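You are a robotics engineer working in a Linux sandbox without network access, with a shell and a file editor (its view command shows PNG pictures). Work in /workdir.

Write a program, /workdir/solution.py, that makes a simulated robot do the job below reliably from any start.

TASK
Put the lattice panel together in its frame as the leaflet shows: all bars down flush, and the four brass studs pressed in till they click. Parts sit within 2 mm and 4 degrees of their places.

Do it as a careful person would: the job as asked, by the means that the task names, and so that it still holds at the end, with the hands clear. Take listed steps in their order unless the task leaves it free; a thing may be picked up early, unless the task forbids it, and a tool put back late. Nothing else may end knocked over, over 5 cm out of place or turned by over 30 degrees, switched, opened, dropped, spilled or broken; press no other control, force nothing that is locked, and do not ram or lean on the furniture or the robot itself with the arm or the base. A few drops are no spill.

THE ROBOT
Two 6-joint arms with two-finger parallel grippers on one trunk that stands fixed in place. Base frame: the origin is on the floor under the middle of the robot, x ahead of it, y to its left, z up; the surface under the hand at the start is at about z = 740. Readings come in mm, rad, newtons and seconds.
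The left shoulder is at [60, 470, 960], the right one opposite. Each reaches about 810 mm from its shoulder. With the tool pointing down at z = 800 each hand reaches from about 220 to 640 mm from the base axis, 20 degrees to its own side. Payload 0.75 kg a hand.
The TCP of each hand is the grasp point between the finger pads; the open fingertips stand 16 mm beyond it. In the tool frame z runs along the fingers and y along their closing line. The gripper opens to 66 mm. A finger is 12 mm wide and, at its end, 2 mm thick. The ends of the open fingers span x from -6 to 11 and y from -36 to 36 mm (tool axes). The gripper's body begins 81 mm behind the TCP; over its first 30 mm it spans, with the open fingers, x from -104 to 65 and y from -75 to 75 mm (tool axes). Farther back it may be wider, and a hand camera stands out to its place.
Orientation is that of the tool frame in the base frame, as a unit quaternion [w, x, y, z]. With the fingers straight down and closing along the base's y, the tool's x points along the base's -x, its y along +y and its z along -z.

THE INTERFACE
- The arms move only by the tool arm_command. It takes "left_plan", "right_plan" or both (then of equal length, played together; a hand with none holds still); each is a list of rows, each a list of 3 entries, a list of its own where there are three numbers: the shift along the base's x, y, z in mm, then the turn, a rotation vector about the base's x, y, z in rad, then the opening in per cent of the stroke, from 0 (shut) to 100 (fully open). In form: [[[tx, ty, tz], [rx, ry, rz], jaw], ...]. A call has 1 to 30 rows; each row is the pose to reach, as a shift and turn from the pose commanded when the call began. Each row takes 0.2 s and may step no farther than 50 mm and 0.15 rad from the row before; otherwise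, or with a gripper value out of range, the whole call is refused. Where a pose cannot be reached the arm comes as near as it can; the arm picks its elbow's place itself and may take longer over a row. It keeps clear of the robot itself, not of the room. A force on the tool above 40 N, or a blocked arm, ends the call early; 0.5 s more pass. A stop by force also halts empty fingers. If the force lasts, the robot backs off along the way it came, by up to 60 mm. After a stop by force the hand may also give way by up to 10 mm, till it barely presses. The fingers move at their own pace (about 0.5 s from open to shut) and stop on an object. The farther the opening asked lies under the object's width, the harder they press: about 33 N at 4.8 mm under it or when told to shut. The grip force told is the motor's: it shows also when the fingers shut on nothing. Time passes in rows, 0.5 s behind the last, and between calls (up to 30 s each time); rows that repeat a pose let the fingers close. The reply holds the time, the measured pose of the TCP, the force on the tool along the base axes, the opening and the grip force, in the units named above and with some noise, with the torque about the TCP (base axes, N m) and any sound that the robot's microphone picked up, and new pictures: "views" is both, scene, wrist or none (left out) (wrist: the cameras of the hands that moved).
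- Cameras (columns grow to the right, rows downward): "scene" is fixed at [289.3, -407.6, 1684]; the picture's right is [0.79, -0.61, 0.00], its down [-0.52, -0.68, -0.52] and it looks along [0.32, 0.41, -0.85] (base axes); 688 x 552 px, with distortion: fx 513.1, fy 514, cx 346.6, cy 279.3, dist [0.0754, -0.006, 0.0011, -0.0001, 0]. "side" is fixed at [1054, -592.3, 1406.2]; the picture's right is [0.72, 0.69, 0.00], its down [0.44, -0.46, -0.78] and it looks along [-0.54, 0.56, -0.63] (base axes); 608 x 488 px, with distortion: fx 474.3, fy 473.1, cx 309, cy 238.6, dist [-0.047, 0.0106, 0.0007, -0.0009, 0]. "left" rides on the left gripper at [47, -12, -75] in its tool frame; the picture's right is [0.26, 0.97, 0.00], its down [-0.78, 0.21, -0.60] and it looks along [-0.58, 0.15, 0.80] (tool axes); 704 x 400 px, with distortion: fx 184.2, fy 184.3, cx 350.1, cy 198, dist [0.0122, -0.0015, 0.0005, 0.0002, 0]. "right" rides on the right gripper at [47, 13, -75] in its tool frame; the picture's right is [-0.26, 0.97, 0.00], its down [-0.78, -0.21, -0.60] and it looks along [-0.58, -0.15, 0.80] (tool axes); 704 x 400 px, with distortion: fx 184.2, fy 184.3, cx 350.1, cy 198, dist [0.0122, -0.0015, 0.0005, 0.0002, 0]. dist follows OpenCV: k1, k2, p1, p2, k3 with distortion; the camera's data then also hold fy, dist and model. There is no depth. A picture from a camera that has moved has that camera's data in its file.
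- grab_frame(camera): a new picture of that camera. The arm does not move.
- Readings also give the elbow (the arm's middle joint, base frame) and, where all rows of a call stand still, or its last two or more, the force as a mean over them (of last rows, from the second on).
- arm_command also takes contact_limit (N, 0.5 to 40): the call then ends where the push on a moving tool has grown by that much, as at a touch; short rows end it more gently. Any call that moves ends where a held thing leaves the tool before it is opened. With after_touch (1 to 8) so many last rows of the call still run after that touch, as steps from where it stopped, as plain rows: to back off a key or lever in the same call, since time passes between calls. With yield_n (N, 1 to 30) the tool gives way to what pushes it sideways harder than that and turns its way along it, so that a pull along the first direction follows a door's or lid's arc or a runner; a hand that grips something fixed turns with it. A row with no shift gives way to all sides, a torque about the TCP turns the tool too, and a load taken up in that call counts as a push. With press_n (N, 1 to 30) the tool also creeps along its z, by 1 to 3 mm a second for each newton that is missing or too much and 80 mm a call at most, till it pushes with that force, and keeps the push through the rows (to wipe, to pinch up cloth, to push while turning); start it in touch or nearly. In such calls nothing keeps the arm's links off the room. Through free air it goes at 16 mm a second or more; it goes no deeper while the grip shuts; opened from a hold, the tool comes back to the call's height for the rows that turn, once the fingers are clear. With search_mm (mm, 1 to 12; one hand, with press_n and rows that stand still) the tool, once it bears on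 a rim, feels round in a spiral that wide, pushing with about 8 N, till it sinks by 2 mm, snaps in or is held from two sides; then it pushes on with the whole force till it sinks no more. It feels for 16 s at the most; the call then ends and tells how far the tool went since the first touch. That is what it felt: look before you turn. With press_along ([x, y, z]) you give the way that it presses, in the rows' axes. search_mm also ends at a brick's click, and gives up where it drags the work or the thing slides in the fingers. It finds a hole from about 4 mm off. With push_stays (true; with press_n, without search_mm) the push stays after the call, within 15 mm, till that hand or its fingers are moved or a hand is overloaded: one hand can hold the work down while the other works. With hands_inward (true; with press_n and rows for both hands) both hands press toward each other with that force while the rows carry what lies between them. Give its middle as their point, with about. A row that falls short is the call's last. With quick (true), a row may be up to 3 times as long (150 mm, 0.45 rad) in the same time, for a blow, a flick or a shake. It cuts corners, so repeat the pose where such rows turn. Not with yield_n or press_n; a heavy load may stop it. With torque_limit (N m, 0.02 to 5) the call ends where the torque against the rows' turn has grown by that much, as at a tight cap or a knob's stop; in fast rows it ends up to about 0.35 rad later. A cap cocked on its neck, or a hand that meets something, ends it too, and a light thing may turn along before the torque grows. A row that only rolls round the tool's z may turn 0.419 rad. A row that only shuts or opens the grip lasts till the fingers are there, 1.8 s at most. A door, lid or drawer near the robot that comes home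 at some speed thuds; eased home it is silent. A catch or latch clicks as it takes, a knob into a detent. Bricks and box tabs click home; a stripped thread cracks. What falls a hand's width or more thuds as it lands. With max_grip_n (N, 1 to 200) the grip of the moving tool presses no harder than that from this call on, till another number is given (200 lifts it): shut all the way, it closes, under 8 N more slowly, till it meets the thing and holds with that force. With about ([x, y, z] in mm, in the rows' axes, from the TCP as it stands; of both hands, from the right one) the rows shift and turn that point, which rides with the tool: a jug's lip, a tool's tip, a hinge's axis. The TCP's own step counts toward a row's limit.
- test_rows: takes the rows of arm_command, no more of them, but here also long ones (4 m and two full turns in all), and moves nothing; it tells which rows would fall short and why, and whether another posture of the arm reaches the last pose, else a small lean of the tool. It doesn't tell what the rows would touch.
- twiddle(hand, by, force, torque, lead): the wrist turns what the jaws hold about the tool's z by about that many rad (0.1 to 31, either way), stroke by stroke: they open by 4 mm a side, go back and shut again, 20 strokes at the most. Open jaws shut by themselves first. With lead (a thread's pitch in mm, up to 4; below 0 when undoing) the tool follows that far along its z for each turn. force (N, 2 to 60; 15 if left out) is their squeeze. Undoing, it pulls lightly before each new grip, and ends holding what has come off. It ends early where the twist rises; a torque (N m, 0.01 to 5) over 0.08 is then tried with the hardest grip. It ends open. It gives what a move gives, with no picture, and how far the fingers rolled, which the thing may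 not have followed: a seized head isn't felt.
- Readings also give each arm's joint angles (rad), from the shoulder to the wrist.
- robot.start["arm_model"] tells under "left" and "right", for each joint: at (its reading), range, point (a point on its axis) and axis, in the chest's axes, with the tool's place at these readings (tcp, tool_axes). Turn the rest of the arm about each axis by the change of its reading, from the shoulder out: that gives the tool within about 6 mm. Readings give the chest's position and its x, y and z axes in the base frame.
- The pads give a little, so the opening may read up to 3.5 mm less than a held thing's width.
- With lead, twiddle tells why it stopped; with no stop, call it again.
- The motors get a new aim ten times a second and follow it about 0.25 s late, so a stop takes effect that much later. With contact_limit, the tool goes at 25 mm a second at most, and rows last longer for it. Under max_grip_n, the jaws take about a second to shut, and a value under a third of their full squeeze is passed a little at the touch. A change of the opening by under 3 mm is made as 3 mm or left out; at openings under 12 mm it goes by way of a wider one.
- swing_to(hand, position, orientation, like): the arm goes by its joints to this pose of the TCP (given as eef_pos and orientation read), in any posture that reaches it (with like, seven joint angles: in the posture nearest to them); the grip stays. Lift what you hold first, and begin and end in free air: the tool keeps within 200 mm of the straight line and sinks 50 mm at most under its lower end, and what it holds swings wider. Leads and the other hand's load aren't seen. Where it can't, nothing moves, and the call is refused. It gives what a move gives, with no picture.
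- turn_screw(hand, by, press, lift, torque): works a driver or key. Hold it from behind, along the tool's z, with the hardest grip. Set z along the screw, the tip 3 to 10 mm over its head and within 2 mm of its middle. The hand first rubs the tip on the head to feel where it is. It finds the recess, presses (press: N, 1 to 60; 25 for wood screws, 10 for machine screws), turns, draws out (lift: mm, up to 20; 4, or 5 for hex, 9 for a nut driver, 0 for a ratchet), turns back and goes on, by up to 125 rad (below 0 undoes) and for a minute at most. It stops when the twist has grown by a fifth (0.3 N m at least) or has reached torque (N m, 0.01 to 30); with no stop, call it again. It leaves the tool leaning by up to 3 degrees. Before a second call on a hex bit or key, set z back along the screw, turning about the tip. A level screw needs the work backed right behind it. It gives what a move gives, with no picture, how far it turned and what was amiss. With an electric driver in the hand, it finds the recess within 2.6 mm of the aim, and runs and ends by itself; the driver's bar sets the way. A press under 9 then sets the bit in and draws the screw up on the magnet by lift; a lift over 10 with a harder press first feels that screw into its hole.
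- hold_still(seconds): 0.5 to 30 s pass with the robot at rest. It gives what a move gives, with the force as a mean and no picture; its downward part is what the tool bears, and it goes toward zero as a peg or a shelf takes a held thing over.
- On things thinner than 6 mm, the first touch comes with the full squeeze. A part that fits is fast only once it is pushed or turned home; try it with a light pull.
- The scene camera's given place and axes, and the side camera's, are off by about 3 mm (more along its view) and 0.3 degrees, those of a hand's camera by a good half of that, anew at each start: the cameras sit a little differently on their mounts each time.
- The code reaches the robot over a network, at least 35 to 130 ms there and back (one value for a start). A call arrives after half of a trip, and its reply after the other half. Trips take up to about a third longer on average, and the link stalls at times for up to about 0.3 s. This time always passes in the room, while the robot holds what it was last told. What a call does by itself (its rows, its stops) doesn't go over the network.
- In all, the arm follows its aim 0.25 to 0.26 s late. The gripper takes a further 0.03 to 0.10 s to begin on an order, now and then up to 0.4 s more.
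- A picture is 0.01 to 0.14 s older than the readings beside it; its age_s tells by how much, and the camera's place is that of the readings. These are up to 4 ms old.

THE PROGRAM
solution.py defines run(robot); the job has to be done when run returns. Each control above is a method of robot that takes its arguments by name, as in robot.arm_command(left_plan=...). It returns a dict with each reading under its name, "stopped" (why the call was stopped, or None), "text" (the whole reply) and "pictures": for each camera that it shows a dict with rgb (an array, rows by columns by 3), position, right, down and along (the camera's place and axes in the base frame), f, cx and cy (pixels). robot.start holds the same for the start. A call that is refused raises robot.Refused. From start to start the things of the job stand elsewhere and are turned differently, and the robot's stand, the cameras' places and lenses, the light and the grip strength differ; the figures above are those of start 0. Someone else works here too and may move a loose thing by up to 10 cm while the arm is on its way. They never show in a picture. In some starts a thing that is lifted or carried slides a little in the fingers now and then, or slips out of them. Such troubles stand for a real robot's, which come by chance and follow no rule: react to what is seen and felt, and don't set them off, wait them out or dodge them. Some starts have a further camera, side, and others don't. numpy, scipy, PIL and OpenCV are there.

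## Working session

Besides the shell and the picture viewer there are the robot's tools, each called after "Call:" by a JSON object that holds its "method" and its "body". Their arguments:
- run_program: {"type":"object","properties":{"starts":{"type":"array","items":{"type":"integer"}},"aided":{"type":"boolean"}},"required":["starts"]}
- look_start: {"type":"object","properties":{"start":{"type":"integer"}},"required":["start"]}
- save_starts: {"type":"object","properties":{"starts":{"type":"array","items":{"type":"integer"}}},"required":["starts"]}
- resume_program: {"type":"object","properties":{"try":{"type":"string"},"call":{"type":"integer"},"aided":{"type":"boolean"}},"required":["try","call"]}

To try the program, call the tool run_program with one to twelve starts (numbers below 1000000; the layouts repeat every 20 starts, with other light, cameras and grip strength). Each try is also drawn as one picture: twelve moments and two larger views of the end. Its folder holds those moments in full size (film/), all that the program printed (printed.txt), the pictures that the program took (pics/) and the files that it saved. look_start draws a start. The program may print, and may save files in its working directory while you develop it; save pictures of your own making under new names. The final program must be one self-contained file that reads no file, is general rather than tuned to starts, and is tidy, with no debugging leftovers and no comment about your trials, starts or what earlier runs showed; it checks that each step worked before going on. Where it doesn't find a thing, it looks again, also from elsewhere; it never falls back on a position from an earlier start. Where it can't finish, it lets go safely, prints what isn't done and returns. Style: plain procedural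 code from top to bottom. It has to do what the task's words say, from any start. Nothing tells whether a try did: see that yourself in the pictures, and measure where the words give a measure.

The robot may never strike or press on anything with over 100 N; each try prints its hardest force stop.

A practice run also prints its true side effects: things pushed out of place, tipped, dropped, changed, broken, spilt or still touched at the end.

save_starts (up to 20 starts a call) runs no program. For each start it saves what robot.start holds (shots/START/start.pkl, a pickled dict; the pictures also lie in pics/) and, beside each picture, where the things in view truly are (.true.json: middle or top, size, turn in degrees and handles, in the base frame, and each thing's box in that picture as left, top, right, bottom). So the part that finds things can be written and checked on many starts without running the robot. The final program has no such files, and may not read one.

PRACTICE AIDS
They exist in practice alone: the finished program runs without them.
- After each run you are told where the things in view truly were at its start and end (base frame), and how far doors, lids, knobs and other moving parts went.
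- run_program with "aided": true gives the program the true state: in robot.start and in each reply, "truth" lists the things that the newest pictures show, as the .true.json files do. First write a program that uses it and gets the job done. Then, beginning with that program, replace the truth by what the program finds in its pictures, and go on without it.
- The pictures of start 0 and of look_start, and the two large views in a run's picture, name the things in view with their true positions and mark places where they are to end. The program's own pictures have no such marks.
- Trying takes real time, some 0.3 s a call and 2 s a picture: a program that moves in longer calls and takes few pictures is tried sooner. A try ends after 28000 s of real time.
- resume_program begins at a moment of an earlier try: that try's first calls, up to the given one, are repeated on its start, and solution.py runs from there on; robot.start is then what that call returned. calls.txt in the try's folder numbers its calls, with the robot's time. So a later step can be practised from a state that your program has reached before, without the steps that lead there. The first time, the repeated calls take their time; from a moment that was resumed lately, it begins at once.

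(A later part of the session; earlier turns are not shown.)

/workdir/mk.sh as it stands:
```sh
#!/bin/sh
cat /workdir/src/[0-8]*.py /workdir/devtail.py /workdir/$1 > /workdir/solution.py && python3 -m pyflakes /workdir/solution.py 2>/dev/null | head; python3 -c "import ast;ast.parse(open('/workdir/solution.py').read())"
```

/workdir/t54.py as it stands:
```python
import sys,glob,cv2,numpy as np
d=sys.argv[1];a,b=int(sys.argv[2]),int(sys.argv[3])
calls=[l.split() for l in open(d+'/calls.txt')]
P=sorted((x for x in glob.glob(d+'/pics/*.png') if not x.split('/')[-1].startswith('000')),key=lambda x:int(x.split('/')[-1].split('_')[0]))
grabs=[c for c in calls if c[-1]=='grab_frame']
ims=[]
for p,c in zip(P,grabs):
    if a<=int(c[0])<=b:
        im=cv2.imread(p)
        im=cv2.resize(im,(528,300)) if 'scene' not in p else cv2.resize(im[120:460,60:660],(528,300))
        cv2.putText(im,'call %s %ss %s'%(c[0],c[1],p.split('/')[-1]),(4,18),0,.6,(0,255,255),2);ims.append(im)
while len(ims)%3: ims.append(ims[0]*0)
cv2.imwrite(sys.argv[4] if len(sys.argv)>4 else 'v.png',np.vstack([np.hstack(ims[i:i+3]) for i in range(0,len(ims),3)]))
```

View /workdir/v1.png

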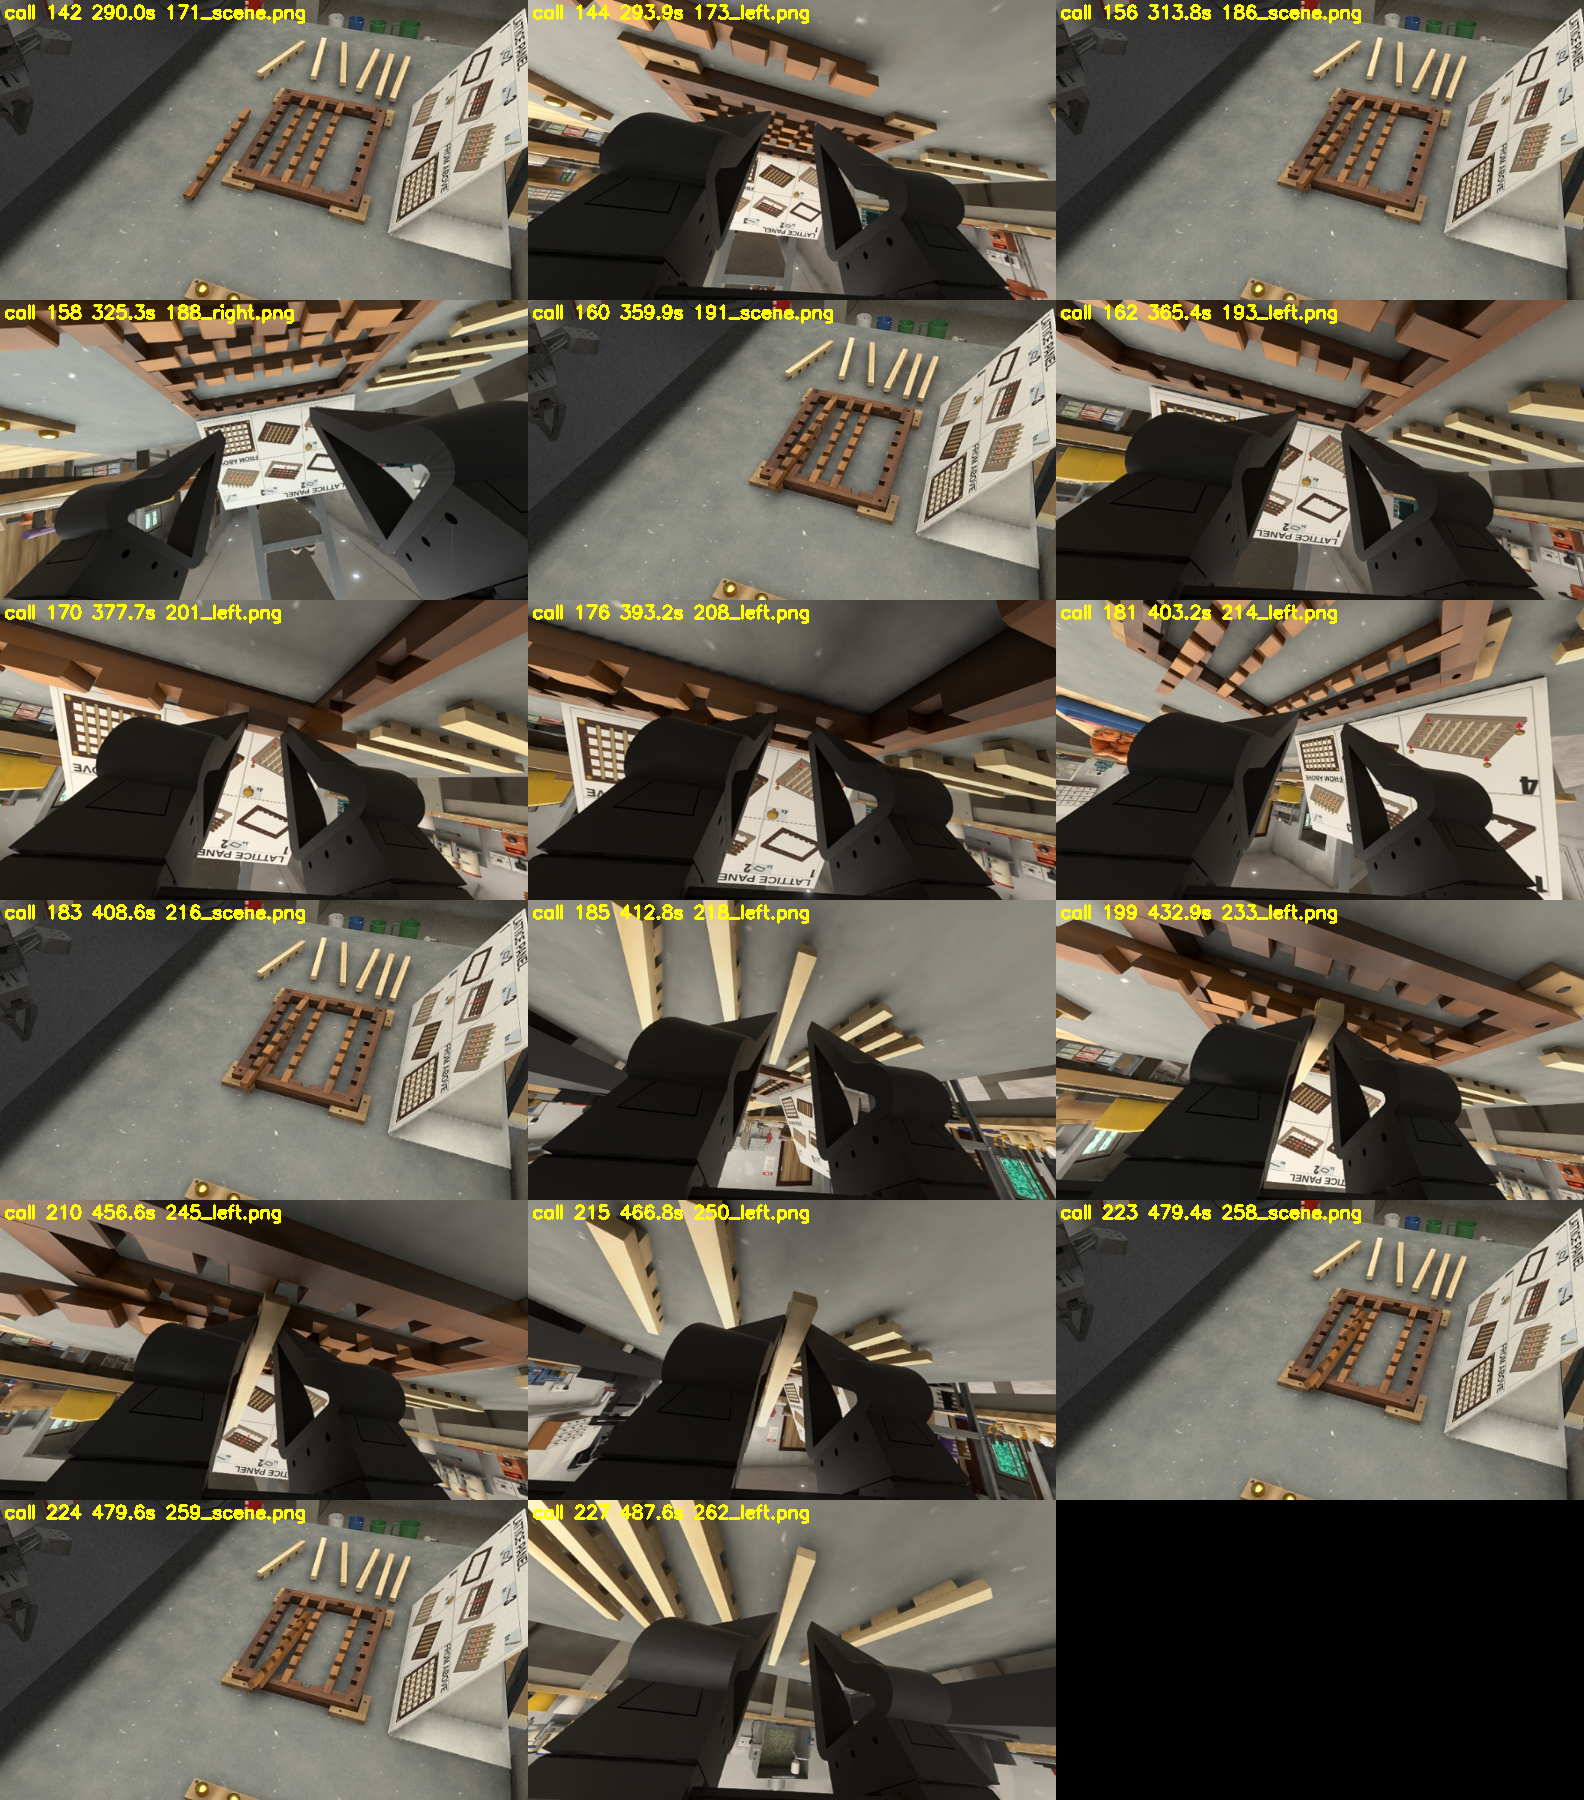

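View /workdir/v2.png

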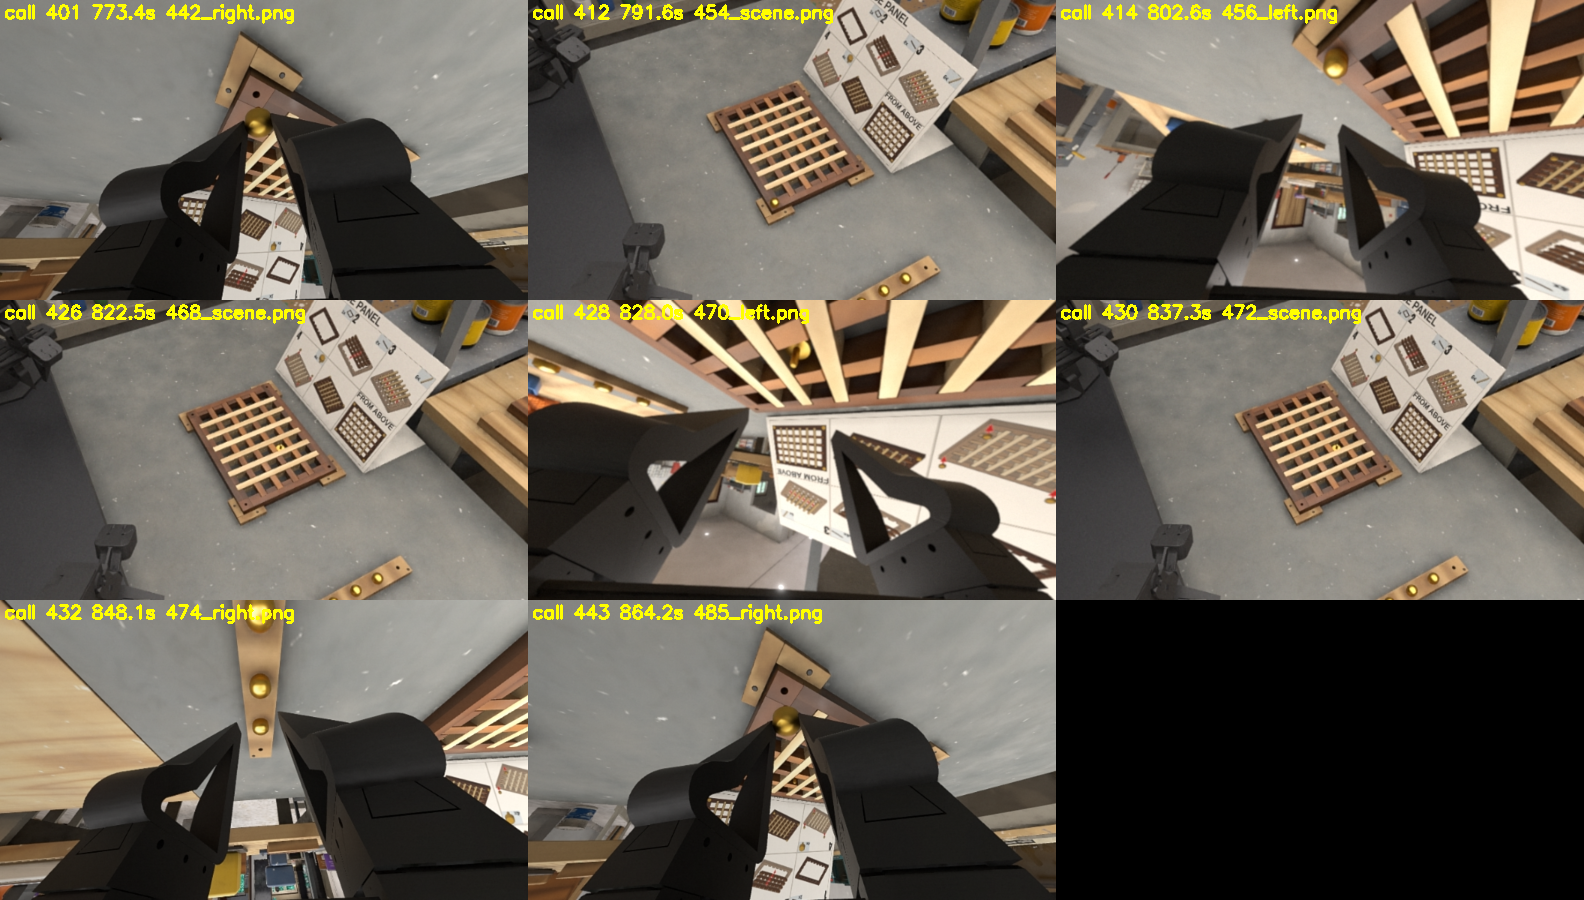

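```bash
cd /workdir && ./mk.sh exp22.py; cat tv.sh dv.sh ed.py; sed -n 125,175p src/20_vision.py
```

```text
#!/bin/sh
grep -E "^[A-Z]|took|ALIGN|TO |lowered|LOWER|home|HOME|STUCK|FAILED|AGAIN|STOPPED|KEYS|heights|PRESS|FORGET|SOUND|TRUTH|missing \[" /workdir/runs/$1/trace.txt | cut -c1-${2:-200}
#!/bin/sh
# drop view: RUN [first line] [count]
grep -E "DROPPED|TRUTH|SEEK|SURVEY|TAKE|FORGET|took False|LOWER|STUCK|LOOK ROUND|NOT HOME|  TO |END" runs/$1/trace.txt | awk '!(/TRUTH/ && a[$0]++)' | cut -c1-${4:-150} | tail -n +${2:-1} | head -${3:-60}
def sub(f,a,b):
    f='/workdir/'+f;s=open(f).read();assert s.count(a)==1,(f,a,s.count(a));open(f,'w').write(s.replace(a,b))
def cut(f,a,b,new):
    f='/workdir/'+f;s=open(f).read();i=s.index(a);j=s.index(b,i) if b else len(s);open(f,'w').write(s[:i]+new+s[j:])
    return {"owner": owner[ok], "local": found[ok, 1:4], "across": across[ok], "step": step[ok], "tones": tones[1:, ok]}


def edge_profiles(camera, edges, pixels, reach):
    """How well each pixel across each edge point looks like that edge, and where its steepest spot is."""
    offsets = np.arange(-reach - 3, reach + 4)
    across = edges["across"][:, None]
    line = pixels[:, None] + offsets[None, :, None] * across
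    rgb = sum(sample(camera["image"], line + k * across[..., ::-1] * [-1, 1]) for k in (-1, 0, 1)) / 3
    slope = np.linalg.norm(rgb[:, 2:] - rgb[:, :-2], axis=2)
    before, here, after = slope[:, 1:-3], slope[:, 2:-2], slope[:, 3:-1]
    tones = tone(rgb)
    change = (tones[:, 5:-1] + tones[:, 4:-2] - tones[:, 2:-4] - tones[:, 1:-5]) / 2
    size = np.linalg.norm(change, axis=2) + 1e-6
    wanted = np.linalg.norm(edges["step"], axis=1)[:, None]
    agreement = np.einsum("nsj,nj->ns", change, edges["step"]) / size / wanted
    score = ((agreement - 0.3) / 0.5).clip(0, 1) * (size / (0.45 * wanted)).clip(0, 1) ** 2
    score *= (here >= before) & (here > after) & in_view(camera, line[:, 3:-3])
    exact = offsets[3:-3] + 0.5 * (after - before) / np.maximum(2 * here - before - after, 1e-6)
    return score, exact


def edge_pixels(camera, things, edges):
    """The edge points in the picture, in the camera's axes, and from their things' origins."""
    poses = np.array([t["pose"] for t in things])[edges["owner"]]
    levers = np.einsum("nij,nj->ni", poses[:, :3, :3], edges["local"])
    points = apply(inverse(camera["pose"]), levers + poses[:, :3, 3])
    return project(camera, points), points, levers


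def fit(camera, things, spread, reaches=(14, 10, 7, 5, 3, 2, 2)):
    """Move the camera and the things till their edges lie on the picture's.

    spread is a 6 x k matrix whose columns are the likely errors of the camera's pose; a thing's own
    "spread" is the same for it. Each thing gets "seen" (edge points in view) and "match" (the share
    of them that the picture bears out).
    """
    movers = [camera] + things
    bases = [spread] + [t.get("spread", np.zeros((6, 0))) for t in things]
    first = np.cumsum([0] + [b.shape[1] for b in bases])
    state, stiffness = np.zeros(first[-1]), np.eye(first[-1])
    for reach in reaches:
        edges = edge_points(camera, things, 4.0 if reach < 6 else 7.0)
        owner = edges["owner"]
        if len(owner) == 0:
            break
        start = edge_pixels(camera, things, edges)[0]
        score, exact = edge_profiles(camera, edges, start, reach + 1)
        for width in np.array([0.7, 0.5, 0.35, 0.3]) * reach:
            pixels, points, levers = edge_pixels(camera, things, edges)
            misses = exact - ((pixels - start) * edges["across"]).sum(1)[:, None]
```

Call:
{"method": "run_program", "body": {"starts": [188,190,192,198], "aided": false}}

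```text
start 188: the program ran to its end; ended at 1223 s after 632 calls; force stops 0; side effects: none; picture: runs/053_start188/film.png
truly, at the start (base frame, mm): long teak bar middle [597.0, -187.0, 752.0], turned -1.0 degrees; long teak bar middle [590.0, -231.0, 752.0], turned 0.0 degrees; long teak bar middle [587.0, -278.0, 752.0], turned 2.0 degrees; long teak bar middle [564.0, -332.0, 752.0], turned -1.0 degrees; short ash bar middle [388.0, 359.0, 752.0], turned -105.0 degrees; short ash bar middle [482.0, 397.0, 752.0], turned -82.0 degrees; short ash bar middle [551.0, 391.0, 752.0], turned -78.0 degrees; short ash bar middle [620.0, 382.0, 752.0], turned -92.0 degrees; short ash bar middle [665.0, 367.0, 752.0], turned -90.0 degrees; short ash bar middle [703.0, 367.0, 752.0], turned -92.0 degrees; brass stud middle [509.0, -380.0, 758.0], turned -90.0 degrees; brass stud middle [561.0, -380.0, 758.0], turned -90.0 degrees; brass stud middle [613.0, -380.0, 758.0], turned -90.0 degrees; brass stud middle [665.0, -380.0, 758.0], turned -90.0 degrees; lattice frame middle [572.0, 40.0, 752.0], turned -90.0 degrees
truly, at the end (base frame, mm): long teak bar middle [508.0, 39.0, 752.0], turned 90.0 degrees; long teak bar middle [550.0, 39.0, 752.0], turned 90.0 degrees; long teak bar middle [634.0, 39.0, 752.0], turned 90.0 degrees; long teak bar middle [592.0, 39.0, 752.0], turned 90.0 degrees; short ash bar middle [572.0, 144.0, 752.0], turned 0.0 degrees; short ash bar middle [572.0, 102.0, 752.0], turned 0.0 degrees; short ash bar middle [571.0, 18.0, 752.0], turned 0.0 degrees; short ash bar middle [572.0, 60.0, 752.0], turned 0.0 degrees; short ash bar middle [571.0, -66.0, 752.0], turned 180.0 degrees; short ash bar middle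 [571.0, -24.0, 752.0], turned 180.0 degrees; brass stud middle [460.0, -114.0, 764.0], turned -16.0 degrees; brass stud middle [682.0, -114.0, 764.0], turned -137.0 degrees; brass stud middle [683.0, 192.0, 764.0], turned 1.0 degrees; brass stud middle [461.0, 192.0, 764.0], turned 14.0 degrees
Done: all bars are flush and the four studs have clicked.

start 190: the program ran to its end; ended at 1285 s after 656 calls; force stops 1, the hardest at 40 N; side effects: none; picture: runs/053_start190/film.png
truly, at the start (base frame, mm): long teak bar middle [578.0, -183.0, 752.0], turned 3.0 degrees; long teak bar middle [596.0, -234.0, 752.0], turned -2.0 degrees; long teak bar middle [592.0, -278.0, 752.0], turned -2.0 degrees; long teak bar middle [482.0, -328.0, 752.0], turned -3.0 degrees; short ash bar middle [380.0, 331.0, 752.0], turned -102.0 degrees; short ash bar middle [482.0, 418.0, 752.0], turned -74.0 degrees; short ash bar middle [567.0, 373.0, 752.0], turned -91.0 degrees; short ash bar middle [608.0, 361.0, 752.0], turned -96.0 degrees; short ash bar middle [667.0, 373.0, 752.0], turned -88.0 degrees; short ash bar middle [740.0, 397.0, 752.0], turned -96.0 degrees; brass stud middle [509.0, -380.0, 758.0], turned -90.0 degrees; brass stud middle [561.0, -380.0, 758.0], turned -90.0 degrees; brass stud middle [613.0, -380.0, 758.0], turned -90.0 degrees; brass stud middle [665.0, -380.0, 758.0], turned -90.0 degrees; lattice frame middle [572.0, 40.0, 752.0], turned -90.0 degrees
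truly, at the end (base frame, mm): long teak bar middle [510.0, 40.0, 752.0], turned 90.0 degrees; long teak bar middle [552.0, 40.0, 752.0], turned 90.0 degrees; long teak bar middle [594.0, 40.0, 752.0], turned 90.0 degrees; long teak bar middle [636.0, 40.0, 752.0], turned 90.0 degrees; short ash bar middle [573.0, 145.0, 752.0], turned 0.0 degrees; short ash bar middle [573.0, 61.0, 752.0], turned 0.0 degrees; short ash bar middle [573.0, 19.0, 752.0], turned 0.0 degrees; short ash bar middle [573.0, 103.0, 752.0], turned 0.0 degrees; short ash bar middle [573.0, -23.0, 752.0], turned 180.0 degrees; short ash bar middle [573.0, -65.0, 752.0], turned 0.0 degrees; brass stud middle [461.0, -113.0, 764.0], turned -16.0 degrees; brass stud middle [462.0, 193.0, 764.0], turned 18.0 degrees; brass stud middle [683.0, -113.0, 764.0], turned -15.0 degrees; brass stud middle [684.0, 193.0, 764.0], turned 15.0 degrees
Done: all bars are flush and the four studs have clicked.

start 192: the program ran to its end; ended at 1165 s after 634 calls; force stops 0; side effects: none; picture: runs/053_start192/film.png
truly, at the start (base frame, mm): long teak bar middle [597.0, -175.0, 752.0], turned 3.0 degrees; long teak bar middle [590.0, -217.0, 752.0], turned 2.0 degrees; long teak bar middle [603.0, -277.0, 752.0], turned 3.0 degrees; long teak bar middle [593.0, -320.0, 752.0], turned -1.0 degrees; short ash bar middle [441.0, 394.0, 752.0], turned -93.0 degrees; short ash bar middle [500.0, 380.0, 752.0], turned -83.0 degrees; short ash bar middle [569.0, 340.0, 752.0], turned -85.0 degrees; short ash bar middle [610.0, 376.0, 752.0], turned -88.0 degrees; short ash bar middle [659.0, 357.0, 752.0], turned -94.0 degrees; short ash bar middle [706.0, 420.0, 752.0],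 turned -93.0 degrees; brass stud middle [509.0, -380.0, 758.0], turned -90.0 degrees; brass stud middle [561.0, -380.0, 758.0], turned -90.0 degrees; brass stud middle [613.0, -380.0, 758.0], turned -90.0 degrees; brass stud middle [665.0, -380.0, 758.0], turned -90.0 degrees; lattice frame middle [572.0, 40.0, 752.0], turned -90.0 degrees
truly, at the end (base frame, mm): long teak bar middle [509.0, 40.0, 752.0], turned 90.0 degrees; long teak bar middle [551.0, 40.0, 752.0], turned 90.0 degrees; long teak bar middle [634.0, 39.0, 752.0], turned 90.0 degrees; long teak bar middle [593.0, 40.0, 752.0], turned 90.0 degrees; short ash bar middle [572.0, 145.0, 752.0], turned 0.0 degrees; short ash bar middle [572.0, 103.0, 752.0], turned 0.0 degrees; short ash bar middle [572.0, 61.0, 752.0], turned 0.0 degrees; short ash bar middle [572.0, 19.0, 752.0], turned 0.0 degrees; short ash bar middle [571.0, -23.0, 752.0], turned 180.0 degrees; short ash bar middle [571.0, -65.0, 752.0], turned 180.0 degrees; brass stud middle [460.0, -113.0, 764.0], turned -15.0 degrees; brass stud middle [682.0, -113.0, 764.0], turned -15.0 degrees; brass stud middle [461.0, 193.0, 764.0], turned 31.0 degrees; brass stud middle [683.0, 193.0, 764.0], turned 1.0 degrees
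Done: all bars are flush and the four studs have clicked.

start 198: the program ran to its end; ended at 1169 s after 602 calls; force stops 0; side effects: none; picture: runs/053_start198/film.png
truly, at the start (base frame, mm): long teak bar middle [613.0, -182.0, 752.0], turned -1.0 degrees; long teak bar middle [588.0, -228.0, 752.0], turned -3.0 degrees; long teak bar middle [591.0, -269.0, 752.0], turned -2.0 degrees; long teak bar middle [594.0, -326.0, 752.0], turned -5.0 degrees; short ash bar middle [381.0, 286.0, 752.0], turned -92.0 degrees; short ash bar middle [474.0, 357.0, 752.0], turned -97.0 degrees; short ash bar middle [534.0, 382.0, 752.0], turned -82.0 degrees; short ash bar middle [592.0, 338.0, 752.0], turned -96.0 degrees; short ash bar middle [638.0, 369.0, 752.0], turned -92.0 degrees; short ash bar middle [737.0, 386.0, 752.0], turned -61.0 degrees; brass stud middle [509.0, -380.0, 758.0], turned -90.0 degrees; brass stud middle [561.0, -380.0, 758.0], turned -90.0 degrees; brass stud middle [613.0, -380.0, 758.0], turned -90.0 degrees; brass stud middle [665.0, -380.0, 758.0], turned -90.0 degrees; tool tray middle [395.0, -700.0, 757.0], turned -90.0 degrees; pocket level middle [467.0, -700.0, 760.0], turned -87.0 degrees
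truly, at the end (base frame, mm): long teak bar middle [509.0, 40.0, 752.0], turned 90.0 degrees; long teak bar middle [635.0, 40.0, 752.0], turned -90.0 degrees; long teak bar middle [593.0, 40.0, 752.0], turned 90.0 degrees; long teak bar middle [551.0, 40.0, 752.0], turned 90.0 degrees; short ash bar middle [572.0, 103.0, 752.0], turned 0.0 degrees; short ash bar middle [572.0, 145.0, 752.0], turned 0.0 degrees; short ash bar middle [572.0, 61.0, 752.0], turned 0.0 degrees; short ash bar middle [572.0, 19.0, 752.0], turned 0.0 degrees; short ash bar middle [572.0, -23.0, 752.0], turned 180.0 degrees; short ash bar middle [572.0, -65.0, 752.0], turned 180.0 degrees; brass stud middle [462.0, -113.0, 764.0], turned -30.0 degrees; brass stud middle [684.0, 193.0, 764.0], turned -41.0 degrees; brass stud middle [462.0, 193.0, 764.0], turned -105.0 degrees; brass stud middle [684.0, -113.0, 764.0], turned -33.0 degrees
Done: all bars are flush and the four studs have clicked.
```

```bash
cd /workdir; for s in 188 190 192 198; do echo == $s; grep -E "took False|LOWER|NOT HOME|FAILED|STOPPED|STUCK|FORGET|SEEK|FOUND|NO STUD|AGAIN|PRESS.*xx" runs/053_start$s/trace.txt | cut -c1-200; done; cat exp28.py; cat exp28x.py | head -80
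```

```text
== 188
   STOPPED call 295 stopped in row 4 (left hand): the held thing left the tool; the commanded pose is now the measured one
  MOVE FAILED
  took False 0.0
  FORGET sh(665,368,90 Z807 PITCH 0 ROLL -14 m0.83)
SEEK call 303 sh(665,368,90 Z807 PITCH 0 ROLL -14 m0.83)
  SEEK left missing 0
  FORGET sh(394,38,90 Z747 PITCH 0 ROLL 90 m0.00)
SEEK call 322 sh(394,38,90 Z747 PITCH 0 ROLL 90 m0.00)
  SEEK FOUND sh(396,38,90 Z747 PITCH 0 ROLL 90 m0.93) z 747.0 m0.93/229
  SEEK left missing 0
  FORGET sh(394,38,90 Z754 PITCH 0 ROLL 20 m0.00)
SEEK call 393 sh(394,38,90 Z754 PITCH 0 ROLL 20 m0.00)
  SEEK FOUND sh(393,36,-92) z 752.0 m0.85/191
  SEEK left missing 0
== 190
   STOPPED call 204 stopped in row 7 (left hand): the held thing left the tool; the commanded pose is now the measured one
  TRAVEL FAILED
  LOWER FAILED call 205 0.0
  FORGET sh(549,235,142 Z800 PITCH 1 ROLL -0 m0.87)
SEEK call 210 sh(549,235,142 Z800 PITCH 1 ROLL -0 m0.87)
  SEEK left missing 0
   STOPPED call 278 stopped in row 14 (left hand): the force on the tool passed its limit at 40 N (the readings are from after the stop); the commanded pose is now the measured one
  TRAVEL FAILED
  LOWER FAILED call 279 22.1
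   STOPPED call 281 stopped in row 3 (left hand): the held thing left the tool; the commanded pose is now the measured one
  MOVE FAILED
  FORGET sh(517,219,144 Z775 PITCH 7 ROLL -1 m0.84)
SEEK call 285 sh(517,219,144 Z775 PITCH 7 ROLL -1 m0.84)
  SEEK left missing 0
  FORGET sh(478,243,150)
  took False 25.1
  FORGET sh(478,243,150)
SEEK call 290 sh(478,243,150)
  SEEK FOUND None None
  SEEK FOUND sh(475,236,-32 Z766 PITCH 8 ROLL -16 m0.86) z 766.1 m0.86/173
  SEEK left missing 0
  FORGET sh(393,46,-90 Z753 PITCH 0 ROLL 10 m0.00)
SEEK call 316 sh(393,46,-90 Z753 PITCH 0 ROLL 10 m0.00)
  SEEK FOUND sh(396,49,-89) z 752.0 m0.88/186
  SEEK left missing 0
== 192
  DIP AGAIN -0.024
   STOPPED call 354 stopped in row 4 (right hand): the held thing left the tool; the commanded pose is now the measured one
  MOVE FAILED
  took False 0.0
  FORGET sh(395,95,90 Z807 PITCH -0 ROLL 0 m0.62)
SEEK call 360 sh(395,95,90 Z807 PITCH -0 ROLL 0 m0.62)
  SEEK left missing 0
== 198
   STOPPED call 27 stopped in row 4 (right hand): the held thing left the tool; the commanded pose is now the measured one
  MOVE FAILED
  took False 0.0
  FORGET lo(609,-177,-1 Z807 PITCH -0 ROLL 0 m0.79)
SEEK call 33 lo(609,-177,-1 Z807 PITCH -0 ROLL 0 m0.79)
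  SEEK left missing 0
   STOPPED call 140 stopped in row 6 (right hand): the held thing left the tool; the commanded pose is now the measured one
  TRAVEL FAILED
  LOWER FAILED call 141 0.0
  FORGET lo(514,-155,-152 Z806 PITCH 0 ROLL -0 m0.78)
SEEK call 146 lo(514,-155,-152 Z806 PITCH 0 ROLL -0 m0.78)
  SEEK left missing 0
   STOPPED call 156 stopped in row 27 (right hand): the held thing left the tool; the commanded pose is now the measured one
  TRAVEL FAILED
  LOWER FAILED call 157 0.0
  FORGET lo(387,-5,90 Z808 PITCH -0 ROLL 10 m0.98)
SEEK call 163 lo(387,-5,90 Z808 PITCH -0 ROLL 10 m0.98)
  SEEK left missing 0
  FORGET lo(390,-4,90 Z753 PITCH 0 ROLL 10 m0.00)
SEEK call 181 lo(390,-4,90 Z753 PITCH 0 ROLL 10 m0.00)
  SEEK FOUND lo(387,-4,90) z 752.0 m0.92/366
  SEEK left missing 0
  TRAVEL FAILED
RESUME=None
def wrap(name,pre=None,post=None):
    f=globals()[name]
    def g(*a,**k):
        if pre: pre(*a,**k)
        r=f(*a,**k)
        if post: post(r,*a,**k)
        return r
    globals()[name]=g
G={}
def angles(T):
    h=np.arctan2(-T[0,1],T[1,1]);z=turn(-UP*h)@T[:3,2];return 'head %.0f lean %.0f roll %.0f'%tuple(np.degrees([h,np.arcsin(z[0]),np.arcsin(T[2,1])]))
def save_state(arms,things,*a):
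    n=arms[0]['robot'].n
    A=[{k:v for k,v in a.items() if k not in('robot','reply')} for a in arms]
    _pickle.dump((A,plain(things),n),open('state_%03d.pkl'%n,'wb'))
def pre_take(arm,things,part,hold):
    tr('TAKE call',arm['robot'].n,'t %.0f'%arm['robot'].t,part['kind'],part['pose'][:3,3],arm['hand'],'k=%d L=%.0f w=%.0f'%(round(hold['pads'][0]/42),np.degrees(np.arccos(-hold['pose'][2,2].clip(-1,1))),hold['width']),angles(part['pose']@hold['take']),'strain %.1f'%strain(arm,part['pose']@hold['take'],[t for t in things if t is not part],hold['opening']));FOCUS.update(part=part,place=part['pose'])
wrap('take',pre_take,lambda r,arm,things,part,hold:tr('  took',r,arm['gap']))
def pre_lower(arm,things,part,place,last):
    tr('  TO',place[:2,3],'roll %.0f'%np.degrees(np.arccos(place[2,2].clip(-1,1))),angles(place@part['hold']['pose']),last,'strain %.1f'%strain(arm,raised(place,RELEASE)@inverse(part['grip']),[t for t in things if t is not part],part['hold']['width']+7));FOCUS.update(part=part,place=place)
wrap('lower_into',pre_lower,lambda r,arm,*a:tr('  lowered',r,'call',arm['robot'].n) if r else tr('  LOWER FAILED call',arm['robot'].n,arm['gap']))
def names(things): return ' '.join('%s(%.0f,%.0f,%.0f%s)'%(t['kind'][:2],*t['pose'][:2,3],np.degrees(yaw_of(t['pose'])),'' if t['pose'][2,2]>.9999 and (t['pose'][2,3]<753 or t['kind'] in('stud','holder')) else ' Z%.0f PITCH %.0f ROLL %.0f m%.2f'%(t['pose'][2,3],np.degrees(np.arcsin(t['pose'][2,0])),np.degrees(np.arctan2(t['pose'][2,1],t['pose'][2,2])),t.get('match',0))) for t in things)
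def pre_survey(arms,things): G['arms']=arms;FOCUS.clear();save_state(arms,things);G['before']=list(things);G['n']=arms[0]['robot'].n
def post_survey(r,arms,things):
    new=[t for t in things if not any(t is u for u in G['before'])];old=[t for t in G['before'] if not any(t is u for u in things)];miss=[missing(things,k) for k in COUNTS]
    tr('SURVEY call' if new or old or any(miss) else '  survey',G['n'],'-',arms[0]['robot'].n,'missing',miss,'gone',names(old),'new',names(new))
wrap('survey',pre_survey,post_survey)
wrap('look_round',lambda arms,things:tr('LOOK ROUND',arms[0]['robot'].n),lambda r,arms,things:tr('  missing',[missing(things,k) for k in COUNTS]))
def post_stud(s,camera,things,spot,*a):
    tr('FOUND STUD',s['pose'][:3,3],'tilt %.0f yaw %.0f m %.2f/%d'%(np.degrees(np.arccos(s['pose'][2,2].clip(-1,1))),np.degrees(yaw_of(s['pose'])),s['match'],s['seen'])) if s else tr('NO STUD at',spot)
wrap('stud_near',None,post_stud)
_align=align
def align(camera,things,bar):
    p=bar['pose'];r=_align(camera,things,bar);e=cross_edges(camera,things,bar,bar['pose']);d=(inverse(p)@bar['pose'])[0,3]
    tr('  ALIGN' if abs(d)>.1 or not r else '  align',r,'shift %.0f cross %.0f/%d'%(d,*e));return r
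wrap('comes_free',None,lambda r,arm:None if r else tr('  STUCK'))
wrap('set_aside',lambda *a:tr('SET ASIDE'))
def pre_finish(arms,things,part,slot): save_state(arms,things);FOCUS.update(part=part,place=slot);tr('  finish call',arms[0]['robot'].n,slot[:2,3])
for f in ('finish_bar','finish_stud'): wrap(f,pre_finish,lambda r,*a:tr('  home' if r else '  NOT HOME'))
wrap('inspect',None,lambda r,*a:tr('  heights',r))
wrap('press',lambda arm,goal,f,**k:tr('  PRESS',arm['hand'],apply(goal,UP*TIP)))
wrap('forget',lambda things,part:tr('  FORGET',names([part])))
wrap('travel',None,lambda r,*a,**k:None if r else tr('  TRAVEL FAILED'))
wrap('dip',lambda arm,bar,slot,sway:tr('  DIP AGAIN',sway) if abs(sway)>.02 else None)
GAPS=[]
wrap('take_reading',None,lambda r,arm,reply:GAPS.append((getattr(arm['robot'],'n',0),arm['hand'],arm['gap'],reply.get('t'))))
_run=run
def run(robot):
    robot=Rec(robot)
    try:
        if not RESUME: return _run(robot)
        arms,things,robot.n=_pickle.load(open('/workdir/runs/%s/state_%03d.pkl'%RESUME,'rb'));G['arms']=arms
        for a in arms: a['robot']=robot;a.setdefault('clicks',0)
        for kind,slot in steps_of(things):
            if not any(t['state']=='home' and length(t['pose'][:3,3]-slot[:3,3])<5 for t in things) and not fill(arms,things,kind,slot): tr('GAVE UP');break
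        make_way(arms,things)
    finally: save_all();_pickle.dump(GAPS,open('gaps.pkl','wb'));tr('END call',robot.n,'t %.0f'%robot.t,'cpu %.0f'%_time.process_time())
RESUME=('032_start150',98);FILL=1
def run(robot):
    robot=Rec(robot)
    arms,things,robot.n=_pickle.load(open('/workdir/runs/%s/state_%03d.pkl'%RESUME,'rb'));G['arms']=arms
    for a in arms: a['robot']=robot;a.setdefault('clicks',0)
    for kind,slot in steps_of(things):
        if not any(t['state']=='home' and length(t['pose'][:3,3]-slot[:3,3])<5 for t in things):
            print(fill(arms,things,kind,slot) if FILL else finish(arms,things,kind,slot));break
    save_all()
    print(*[l[:120] for l in open('trace.txt') if not l.startswith(('  refit','  settle','  look'))],sep='')
def run(robot):
    robot=Rec(robot)
    arms,things,robot.n=_pickle.load(open('/workdir/runs/%s/state_%03d.pkl'%RESUME,'rb'));G['arms']=arms
    for a in arms: a['robot']=robot;a.setdefault('clicks',0)
    for kind,slot in steps_of(things):
        if not any(t['state']=='home' and length(t['pose'][:3,3]-slot[:3,3])<5 for t in things):
            print(fill(arms,things,kind,slot) if FILL else finish(arms,things,kind,slot));break
    save_all()
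    print(*[l[:120] for l in open('trace.txt') if not l.startswith(('  refit','  settle','  look'))],sep='')
```

```bash
cd /workdir && ./tv.sh 053_start190 170 | awk '/TAKE.*stud/{p=1} p' | head -120; python3 t54.py runs/052_start192 55 95 v1.png; sed -n 60,80p runs/052_start192/calls.txt | awk '{printf "%s:%s:%s ",$1,$2,substr($4,1,4)}'
```

```text
TAKE call 465 t 959 stud [ 665.2 -373.5  758. ] right k=0 L=15 w=21 head 0 lean 15 roll 0 strain 3.0
  took True 19.5
  TO [ 461.1 -106.9] roll 0 head 45 lean 15 roll 0 False strain 1.2
  lowered True call 487
  survey 487 - 489 missing [0, 0, 0] gone  new 
TAKE call 489 t 1005 stud [ 461.1 -106.9  766. ] left k=0 L=40 w=21 head -60 lean 40 roll 0 strain 2.3
  took True 19.0
  TO [682.5 199.6] roll 0 head 0 lean 40 roll 0 True strain 0.8
  lowered True call 514
  PRESS left [687.8 197.3 783.9]
   KEYS call 524 {'heard': 'snap'}
  home
  survey 527 - 529 missing [0, 0, 0] gone  new 
TAKE call 529 t 1073 stud [ 562.7 -374.8  758. ] right k=0 L=15 w=21 head 15 lean 15 roll 0 strain 3.0
  took True 19.0
  TO [ 461.1 -106.9] roll 0 head 45 lean 15 roll 0 False strain 0.1
  lowered True call 546
  survey 546 - 548 missing [0, 0, 0] gone  new 
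TAKE call 548 t 1112 stud [ 461.1 -106.9  766. ] left k=0 L=40 w=21 head -60 lean 40 roll 0 strain 2.3
  took True 19.5
  TO [460.5 199.1] roll 0 head 15 lean 40 roll 0 True strain 0.4
  lowered True call 567
  PRESS left [466.2 195.2 781.2]
   KEYS call 576 {'heard': 'snap'}
  home
  survey 579 - 581 missing [0, 0, 0] gone  new 
TAKE call 581 t 1168 stud [ 613.7 -374.5  758. ] right k=0 L=45 w=21 head -45 lean 45 roll 0 strain 3.4
  took True 19.0
  TO [ 683.1 -106.4] roll 0 head 30 lean 45 roll 0 True strain 2.9
  lowered True call 606
  PRESS right [ 687.3 -104.   785. ]
   KEYS call 615 {'heard': 'snap'}
  home
  survey 618 - 620 missing [0, 0, 0] gone  new 
TAKE call 620 t 1230 stud [ 510.7 -376.   758. ] right k=0 L=15 w=21 head -30 lean 15 roll 0 strain 3.1
  took True 19.5
  TO [ 461.1 -106.9] roll 0 head 45 lean 15 roll 0 True strain 0.0
  lowered True call 642
  PRESS right [ 466.3 -102.3  781.2]
   KEYS call 652 {'heard': 'snap'}
  home
END call 656 t 1285 cpu 247
60:132.0:arm_ 61:138.1:arm_ 62:139.3:arm_ 63:139.3:grab 64:141.9:arm_ 65:144.9:arm_ 66:146.5:arm_ 67:151.1:arm_ 68:153.5:arm_ 69:153.6:grab 70:156.4:arm_ 71:157.2:swin 72:158.5:arm_ 73:159.3:swin 74:160.5:arm_ 75:161.7:arm_ 76:162.8:arm_ 77:166.7:arm_ 78:168.2:arm_ 79:172.8:arm_ 80:174.4:arm_ 
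```

View /workdir/v1.png

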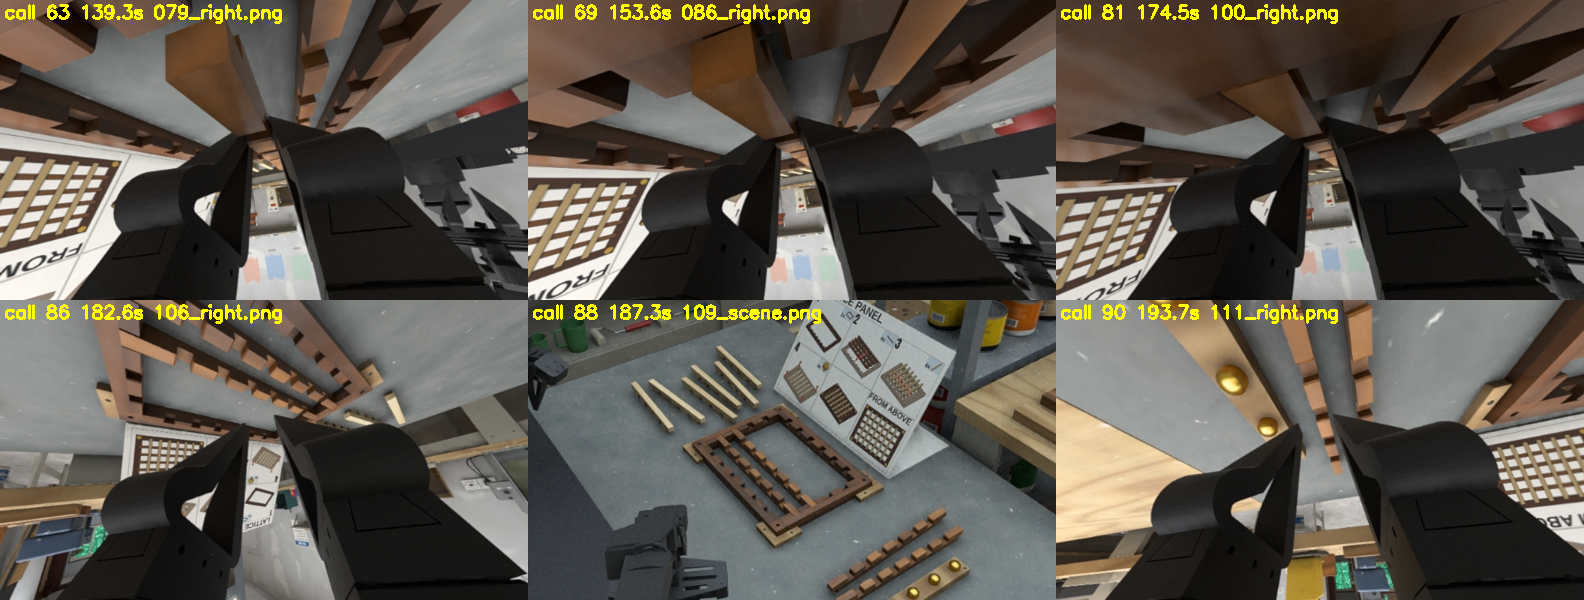

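```bash
cd /workdir && grep -n "" runs/053_start190/trace.txt | awk '/SEEK call 210/{p=1} p' | head -110 | cut -c1-190; python3 t54.py runs/053_start190 195 325 v2.png
```

```text
165:SEEK call 210 sh(549,235,142 Z800 PITCH 1 ROLL -0 m0.87)
166:  SEEK left missing 0
167:  survey 210 - 211 missing [0, 0, 0] gone  new 
168:TAKE call 211 t 423 short [526.1 302.3 752. ] left k=2 L=10 w=14 head -47 lean 10 roll 0 strain 0.1
169:  look 213 l m0.77/616 shift 0.5 2 | m0.90/194 x -1.8 y [0.7 1. ] z [0. 0.] F [-2.6  0.4 -2. ]
170:  align True shift 0 cross 25/27
171:  settle 2 True [ 1.3 -0.1 -1.8  1.3 -0.1 -1.8]
172:  settle 1 True [-1.2  0.7  0.6 -1.2  0.7  0.6]
173:  took True 13.2
174:  TO [571.8  67.3] roll 0 head 0 lean 10 roll 0 True strain 1.9
175:  look 224 l m0.81/1616 shift 0.7 4 held | m0.00/0 x 0.4 y [1.2 0.3] z [35.4 36.4] F [-1.5  1.5 -1.9]
176:  grip turn 0.016 (all 0.019) slide [-1.2 -0.1 -0.8] x -1.1 y [1.1 0.2] z [32.7 37.4]
177:  settle 3 True [ 0.4 -0.1  0.3  0.4 -0.3 -0.2]
178:  moved True x -3.5 y [1.1 0.3] z [43.2  7.3]
179:  moved True x 0.7 y [-0.8  0.4] z [41.   7.1]
180:  moved True x -0.1 y [-2.6  0.2] z [3.5 5. ]
181:  moved True x -0.5 y [-0.4 -0.2] z [1.3 0.9]
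182:  look 233 l m0.81/1510 shift 0.6 1 held | m0.00/0 x 0.0 y [0.1 0.5] z [1.3 0.8] F [-5.   5.1 -0.6]
183:  grip turn 0.007 (all 0.026) slide [0.5 0.  0.1] x 0.1 y [-0.5 -0.1] z [-0.6  0.4]
184:  lowered True call 236
185:  finish call 236 [571.8  67.3]
186:  look 238 l m0.76/1747 shift 0.8 1 | m0.93/128 x 0.0 y [-0.   0.2] z [0. 0.] F [ 1.1 -0.4 -1.6]
187:  refit m0.92/133 x 0.0 y [ 0. -0.] z [-0.2 -0.2]
188:  heights [-0.2 -0.2]
189:  home
190:  survey 238 - 240 missing [0, 0, 0] gone  new 
191:TAKE call 240 t 484 short [608.7 369.  752. ] left k=2 L=10 w=14 head -96 lean 10 roll 0 strain 0.3
192:  look 242 l m0.71/1135 shift 0.3 3 | m0.69/201 x -1.5 y [0.1 0.9] z [0. 0.] F [-5.3 -0.1 -0.9]
193:  align True shift 0 cross 23/27
194:  settle 1 True [-0.   0.4  0.1 -0.   0.4  0.1]
195:  settle 2 True [-0.2 -0.5 -0.4 -0.2 -0.5 -0.4]
196:  took True 13.2
197:  TO [571.7 109.3] roll 0 head 0 lean 10 roll 0 True strain 0.1
198:  look 253 l m0.80/1580 shift 0.5 4 held | m0.00/0 x 2.5 y [-1.  -0.8] z [35.7 37.1] F [-6.8  5.7 -1.2]
199:  grip turn 0.070 (all 0.069) slide [ 0.2  0.1 -0.3] x 2.7 y [-1.5 -1.6] z [22.4 39.2]
200:  settle 1 True [ 0.5  0.8 -0.6  0.5  1.1 -0.9]
201:  moved True x -2.4 y [0.9 0.6] z [40.9  6.5]
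202:  moved True x 0.1 y [-1.8  0.6] z [40.5  6.6]
203:  moved True x 0.4 y [-2.1  0.6] z [1.3 2.5]
204:  moved True x -0.3 y [-0.5  0.3] z [-0.2  0.3]
205:  look 260 l m0.79/1365 shift 0.2 1 held | m0.00/0 x -0.0 y [-0.2  0.8] z [-0.4  0.1] F [ 1.4 -2.1  1.2]
206:  grip turn 0.005 (all 0.074) slide [ 0.2  0.2 -0.3] x 0.1 y [-0.5  0.3] z [-1.1  0.5]
207:  lowered True call 263
208:  finish call 263 [571.7 109.3]
209:  look 265 l m0.74/1609 shift 0.4 1 | m0.92/118 x 0.6 y [-0.3 -0.4] z [0. 0.] F [0.7 0.  0.4]
210:  refit m0.91/129 x 0.3 y [ 0. -0.] z [0.6 0.1]
211:  heights [0.6 0.1]
212:  home
213:  survey 265 - 267 missing [0, 0, 0] gone  new 
214:TAKE call 267 t 536 short [380.2 336.5 752. ] left k=2 L=10 w=14 head -102 lean 10 roll 0 strain 0.4
215:  look 269 l m0.83/534 shift 0.5 3 | m0.84/216 x -0.0 y [-0.   0.4] z [0. 0.] F [-1.4  0.2 -1.1]
216:  align True shift 0 cross 24/27
217:  settle 0 True [ 2.3 -0.8 -1.2  2.3 -0.8 -1.2]
218:  settle 3 True [ 0.3 -0.2  0.7  0.3 -0.2  0.7]
219:  took True 13.2
220:  TO [571.6 151.3] roll 0 head 0 lean 10 roll 0 True strain 0.0
221:   STOPPED call 278 stopped in row 14 (left hand): the force on the tool passed its limit at 40 N (the readings are from after the stop); the commanded pose is now the measured one
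222:  TRAVEL FAILED
223:  LOWER FAILED call 279 22.1
224:SET ASIDE
225:   STOPPED call 281 stopped in row 3 (left hand): the held thing left the tool; the commanded pose is now the measured one
226:  MOVE FAILED
227:  FORGET sh(517,219,144 Z775 PITCH 7 ROLL -1 m0.84)
228:SURVEY call 283 - 285 missing [0, 0, 0] gone  new sh(485,256,158)
229:SEEK call 285 sh(517,219,144 Z775 PITCH 7 ROLL -1 m0.84)
230:  SEEK left missing 0
231:  survey 285 - 286 missing [0, 0, 0] gone  new 
232:TAKE call 286 t 562 short [484.9 255.6 752. ] left k=2 L=5 w=14 head -22 lean 5 roll 0 strain 0.0
233:  look 288 l m0.53/715 shift 1.1 4 | m0.09/206 x 0.0 y [-0.  0.] z [0. 0.] F [ 2.8 -0.7 -1.6]
234:  refit m0.63/89 x 1.7 y [28.2  0.4] z [0. 0.]
235:  align True shift 0 cross 9/24
236:  look 290 l m0.59/565 shift 0.2 1 | m0.42/181 x 1.7 y [28.2  0.4] z [0. 0.] F [-0.2 -0.1  0.2]
237:  refit m0.43/179 x 1.9 y [29.7  0.1] z [0. 0.]
238:  FORGET sh(478,243,150)
239:  took False 25.1
240:  FORGET sh(478,243,150)
241:SEEK call 290 sh(478,243,150)
242:  look 292 l m0.77/852 shift 0.8 3 F [ 0.4  0.2 -1.2]
243:  refit m0.69/177
244:  refit m0.68/178
245:  refit m0.69/179
246:  refit m0.67/178
247:  refit m0.66/190
248:  refit m0.68/185
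249:  refit m0.36/239
250:  refit m0.29/212
251:  refit m0.34/197
252:  refit m0.36/210
253:  refit m0.36/217
254:  refit m0.41/222
255:  refit m0.45/199
256:  refit m0.46/203
257:  refit m0.45/219
258:  refit m0.24/210
259:  refit m0.24/219
260:  refit m0.24/201
261:  refit m0.36/199
262:  refit m0.30/218
263:  refit m0.34/189
264:  refit m0.66/182
265:  refit m0.65/171
266:  refit m0.67/182
267:  refit m0.63/169
268:  refit m0.63/189
269:  refit m0.66/163
270:  refit m0.51/156
271:  refit m0.50/165
272:  refit m0.60/124
273:  refit m0.49/183
274:  refit m0.45/180
```

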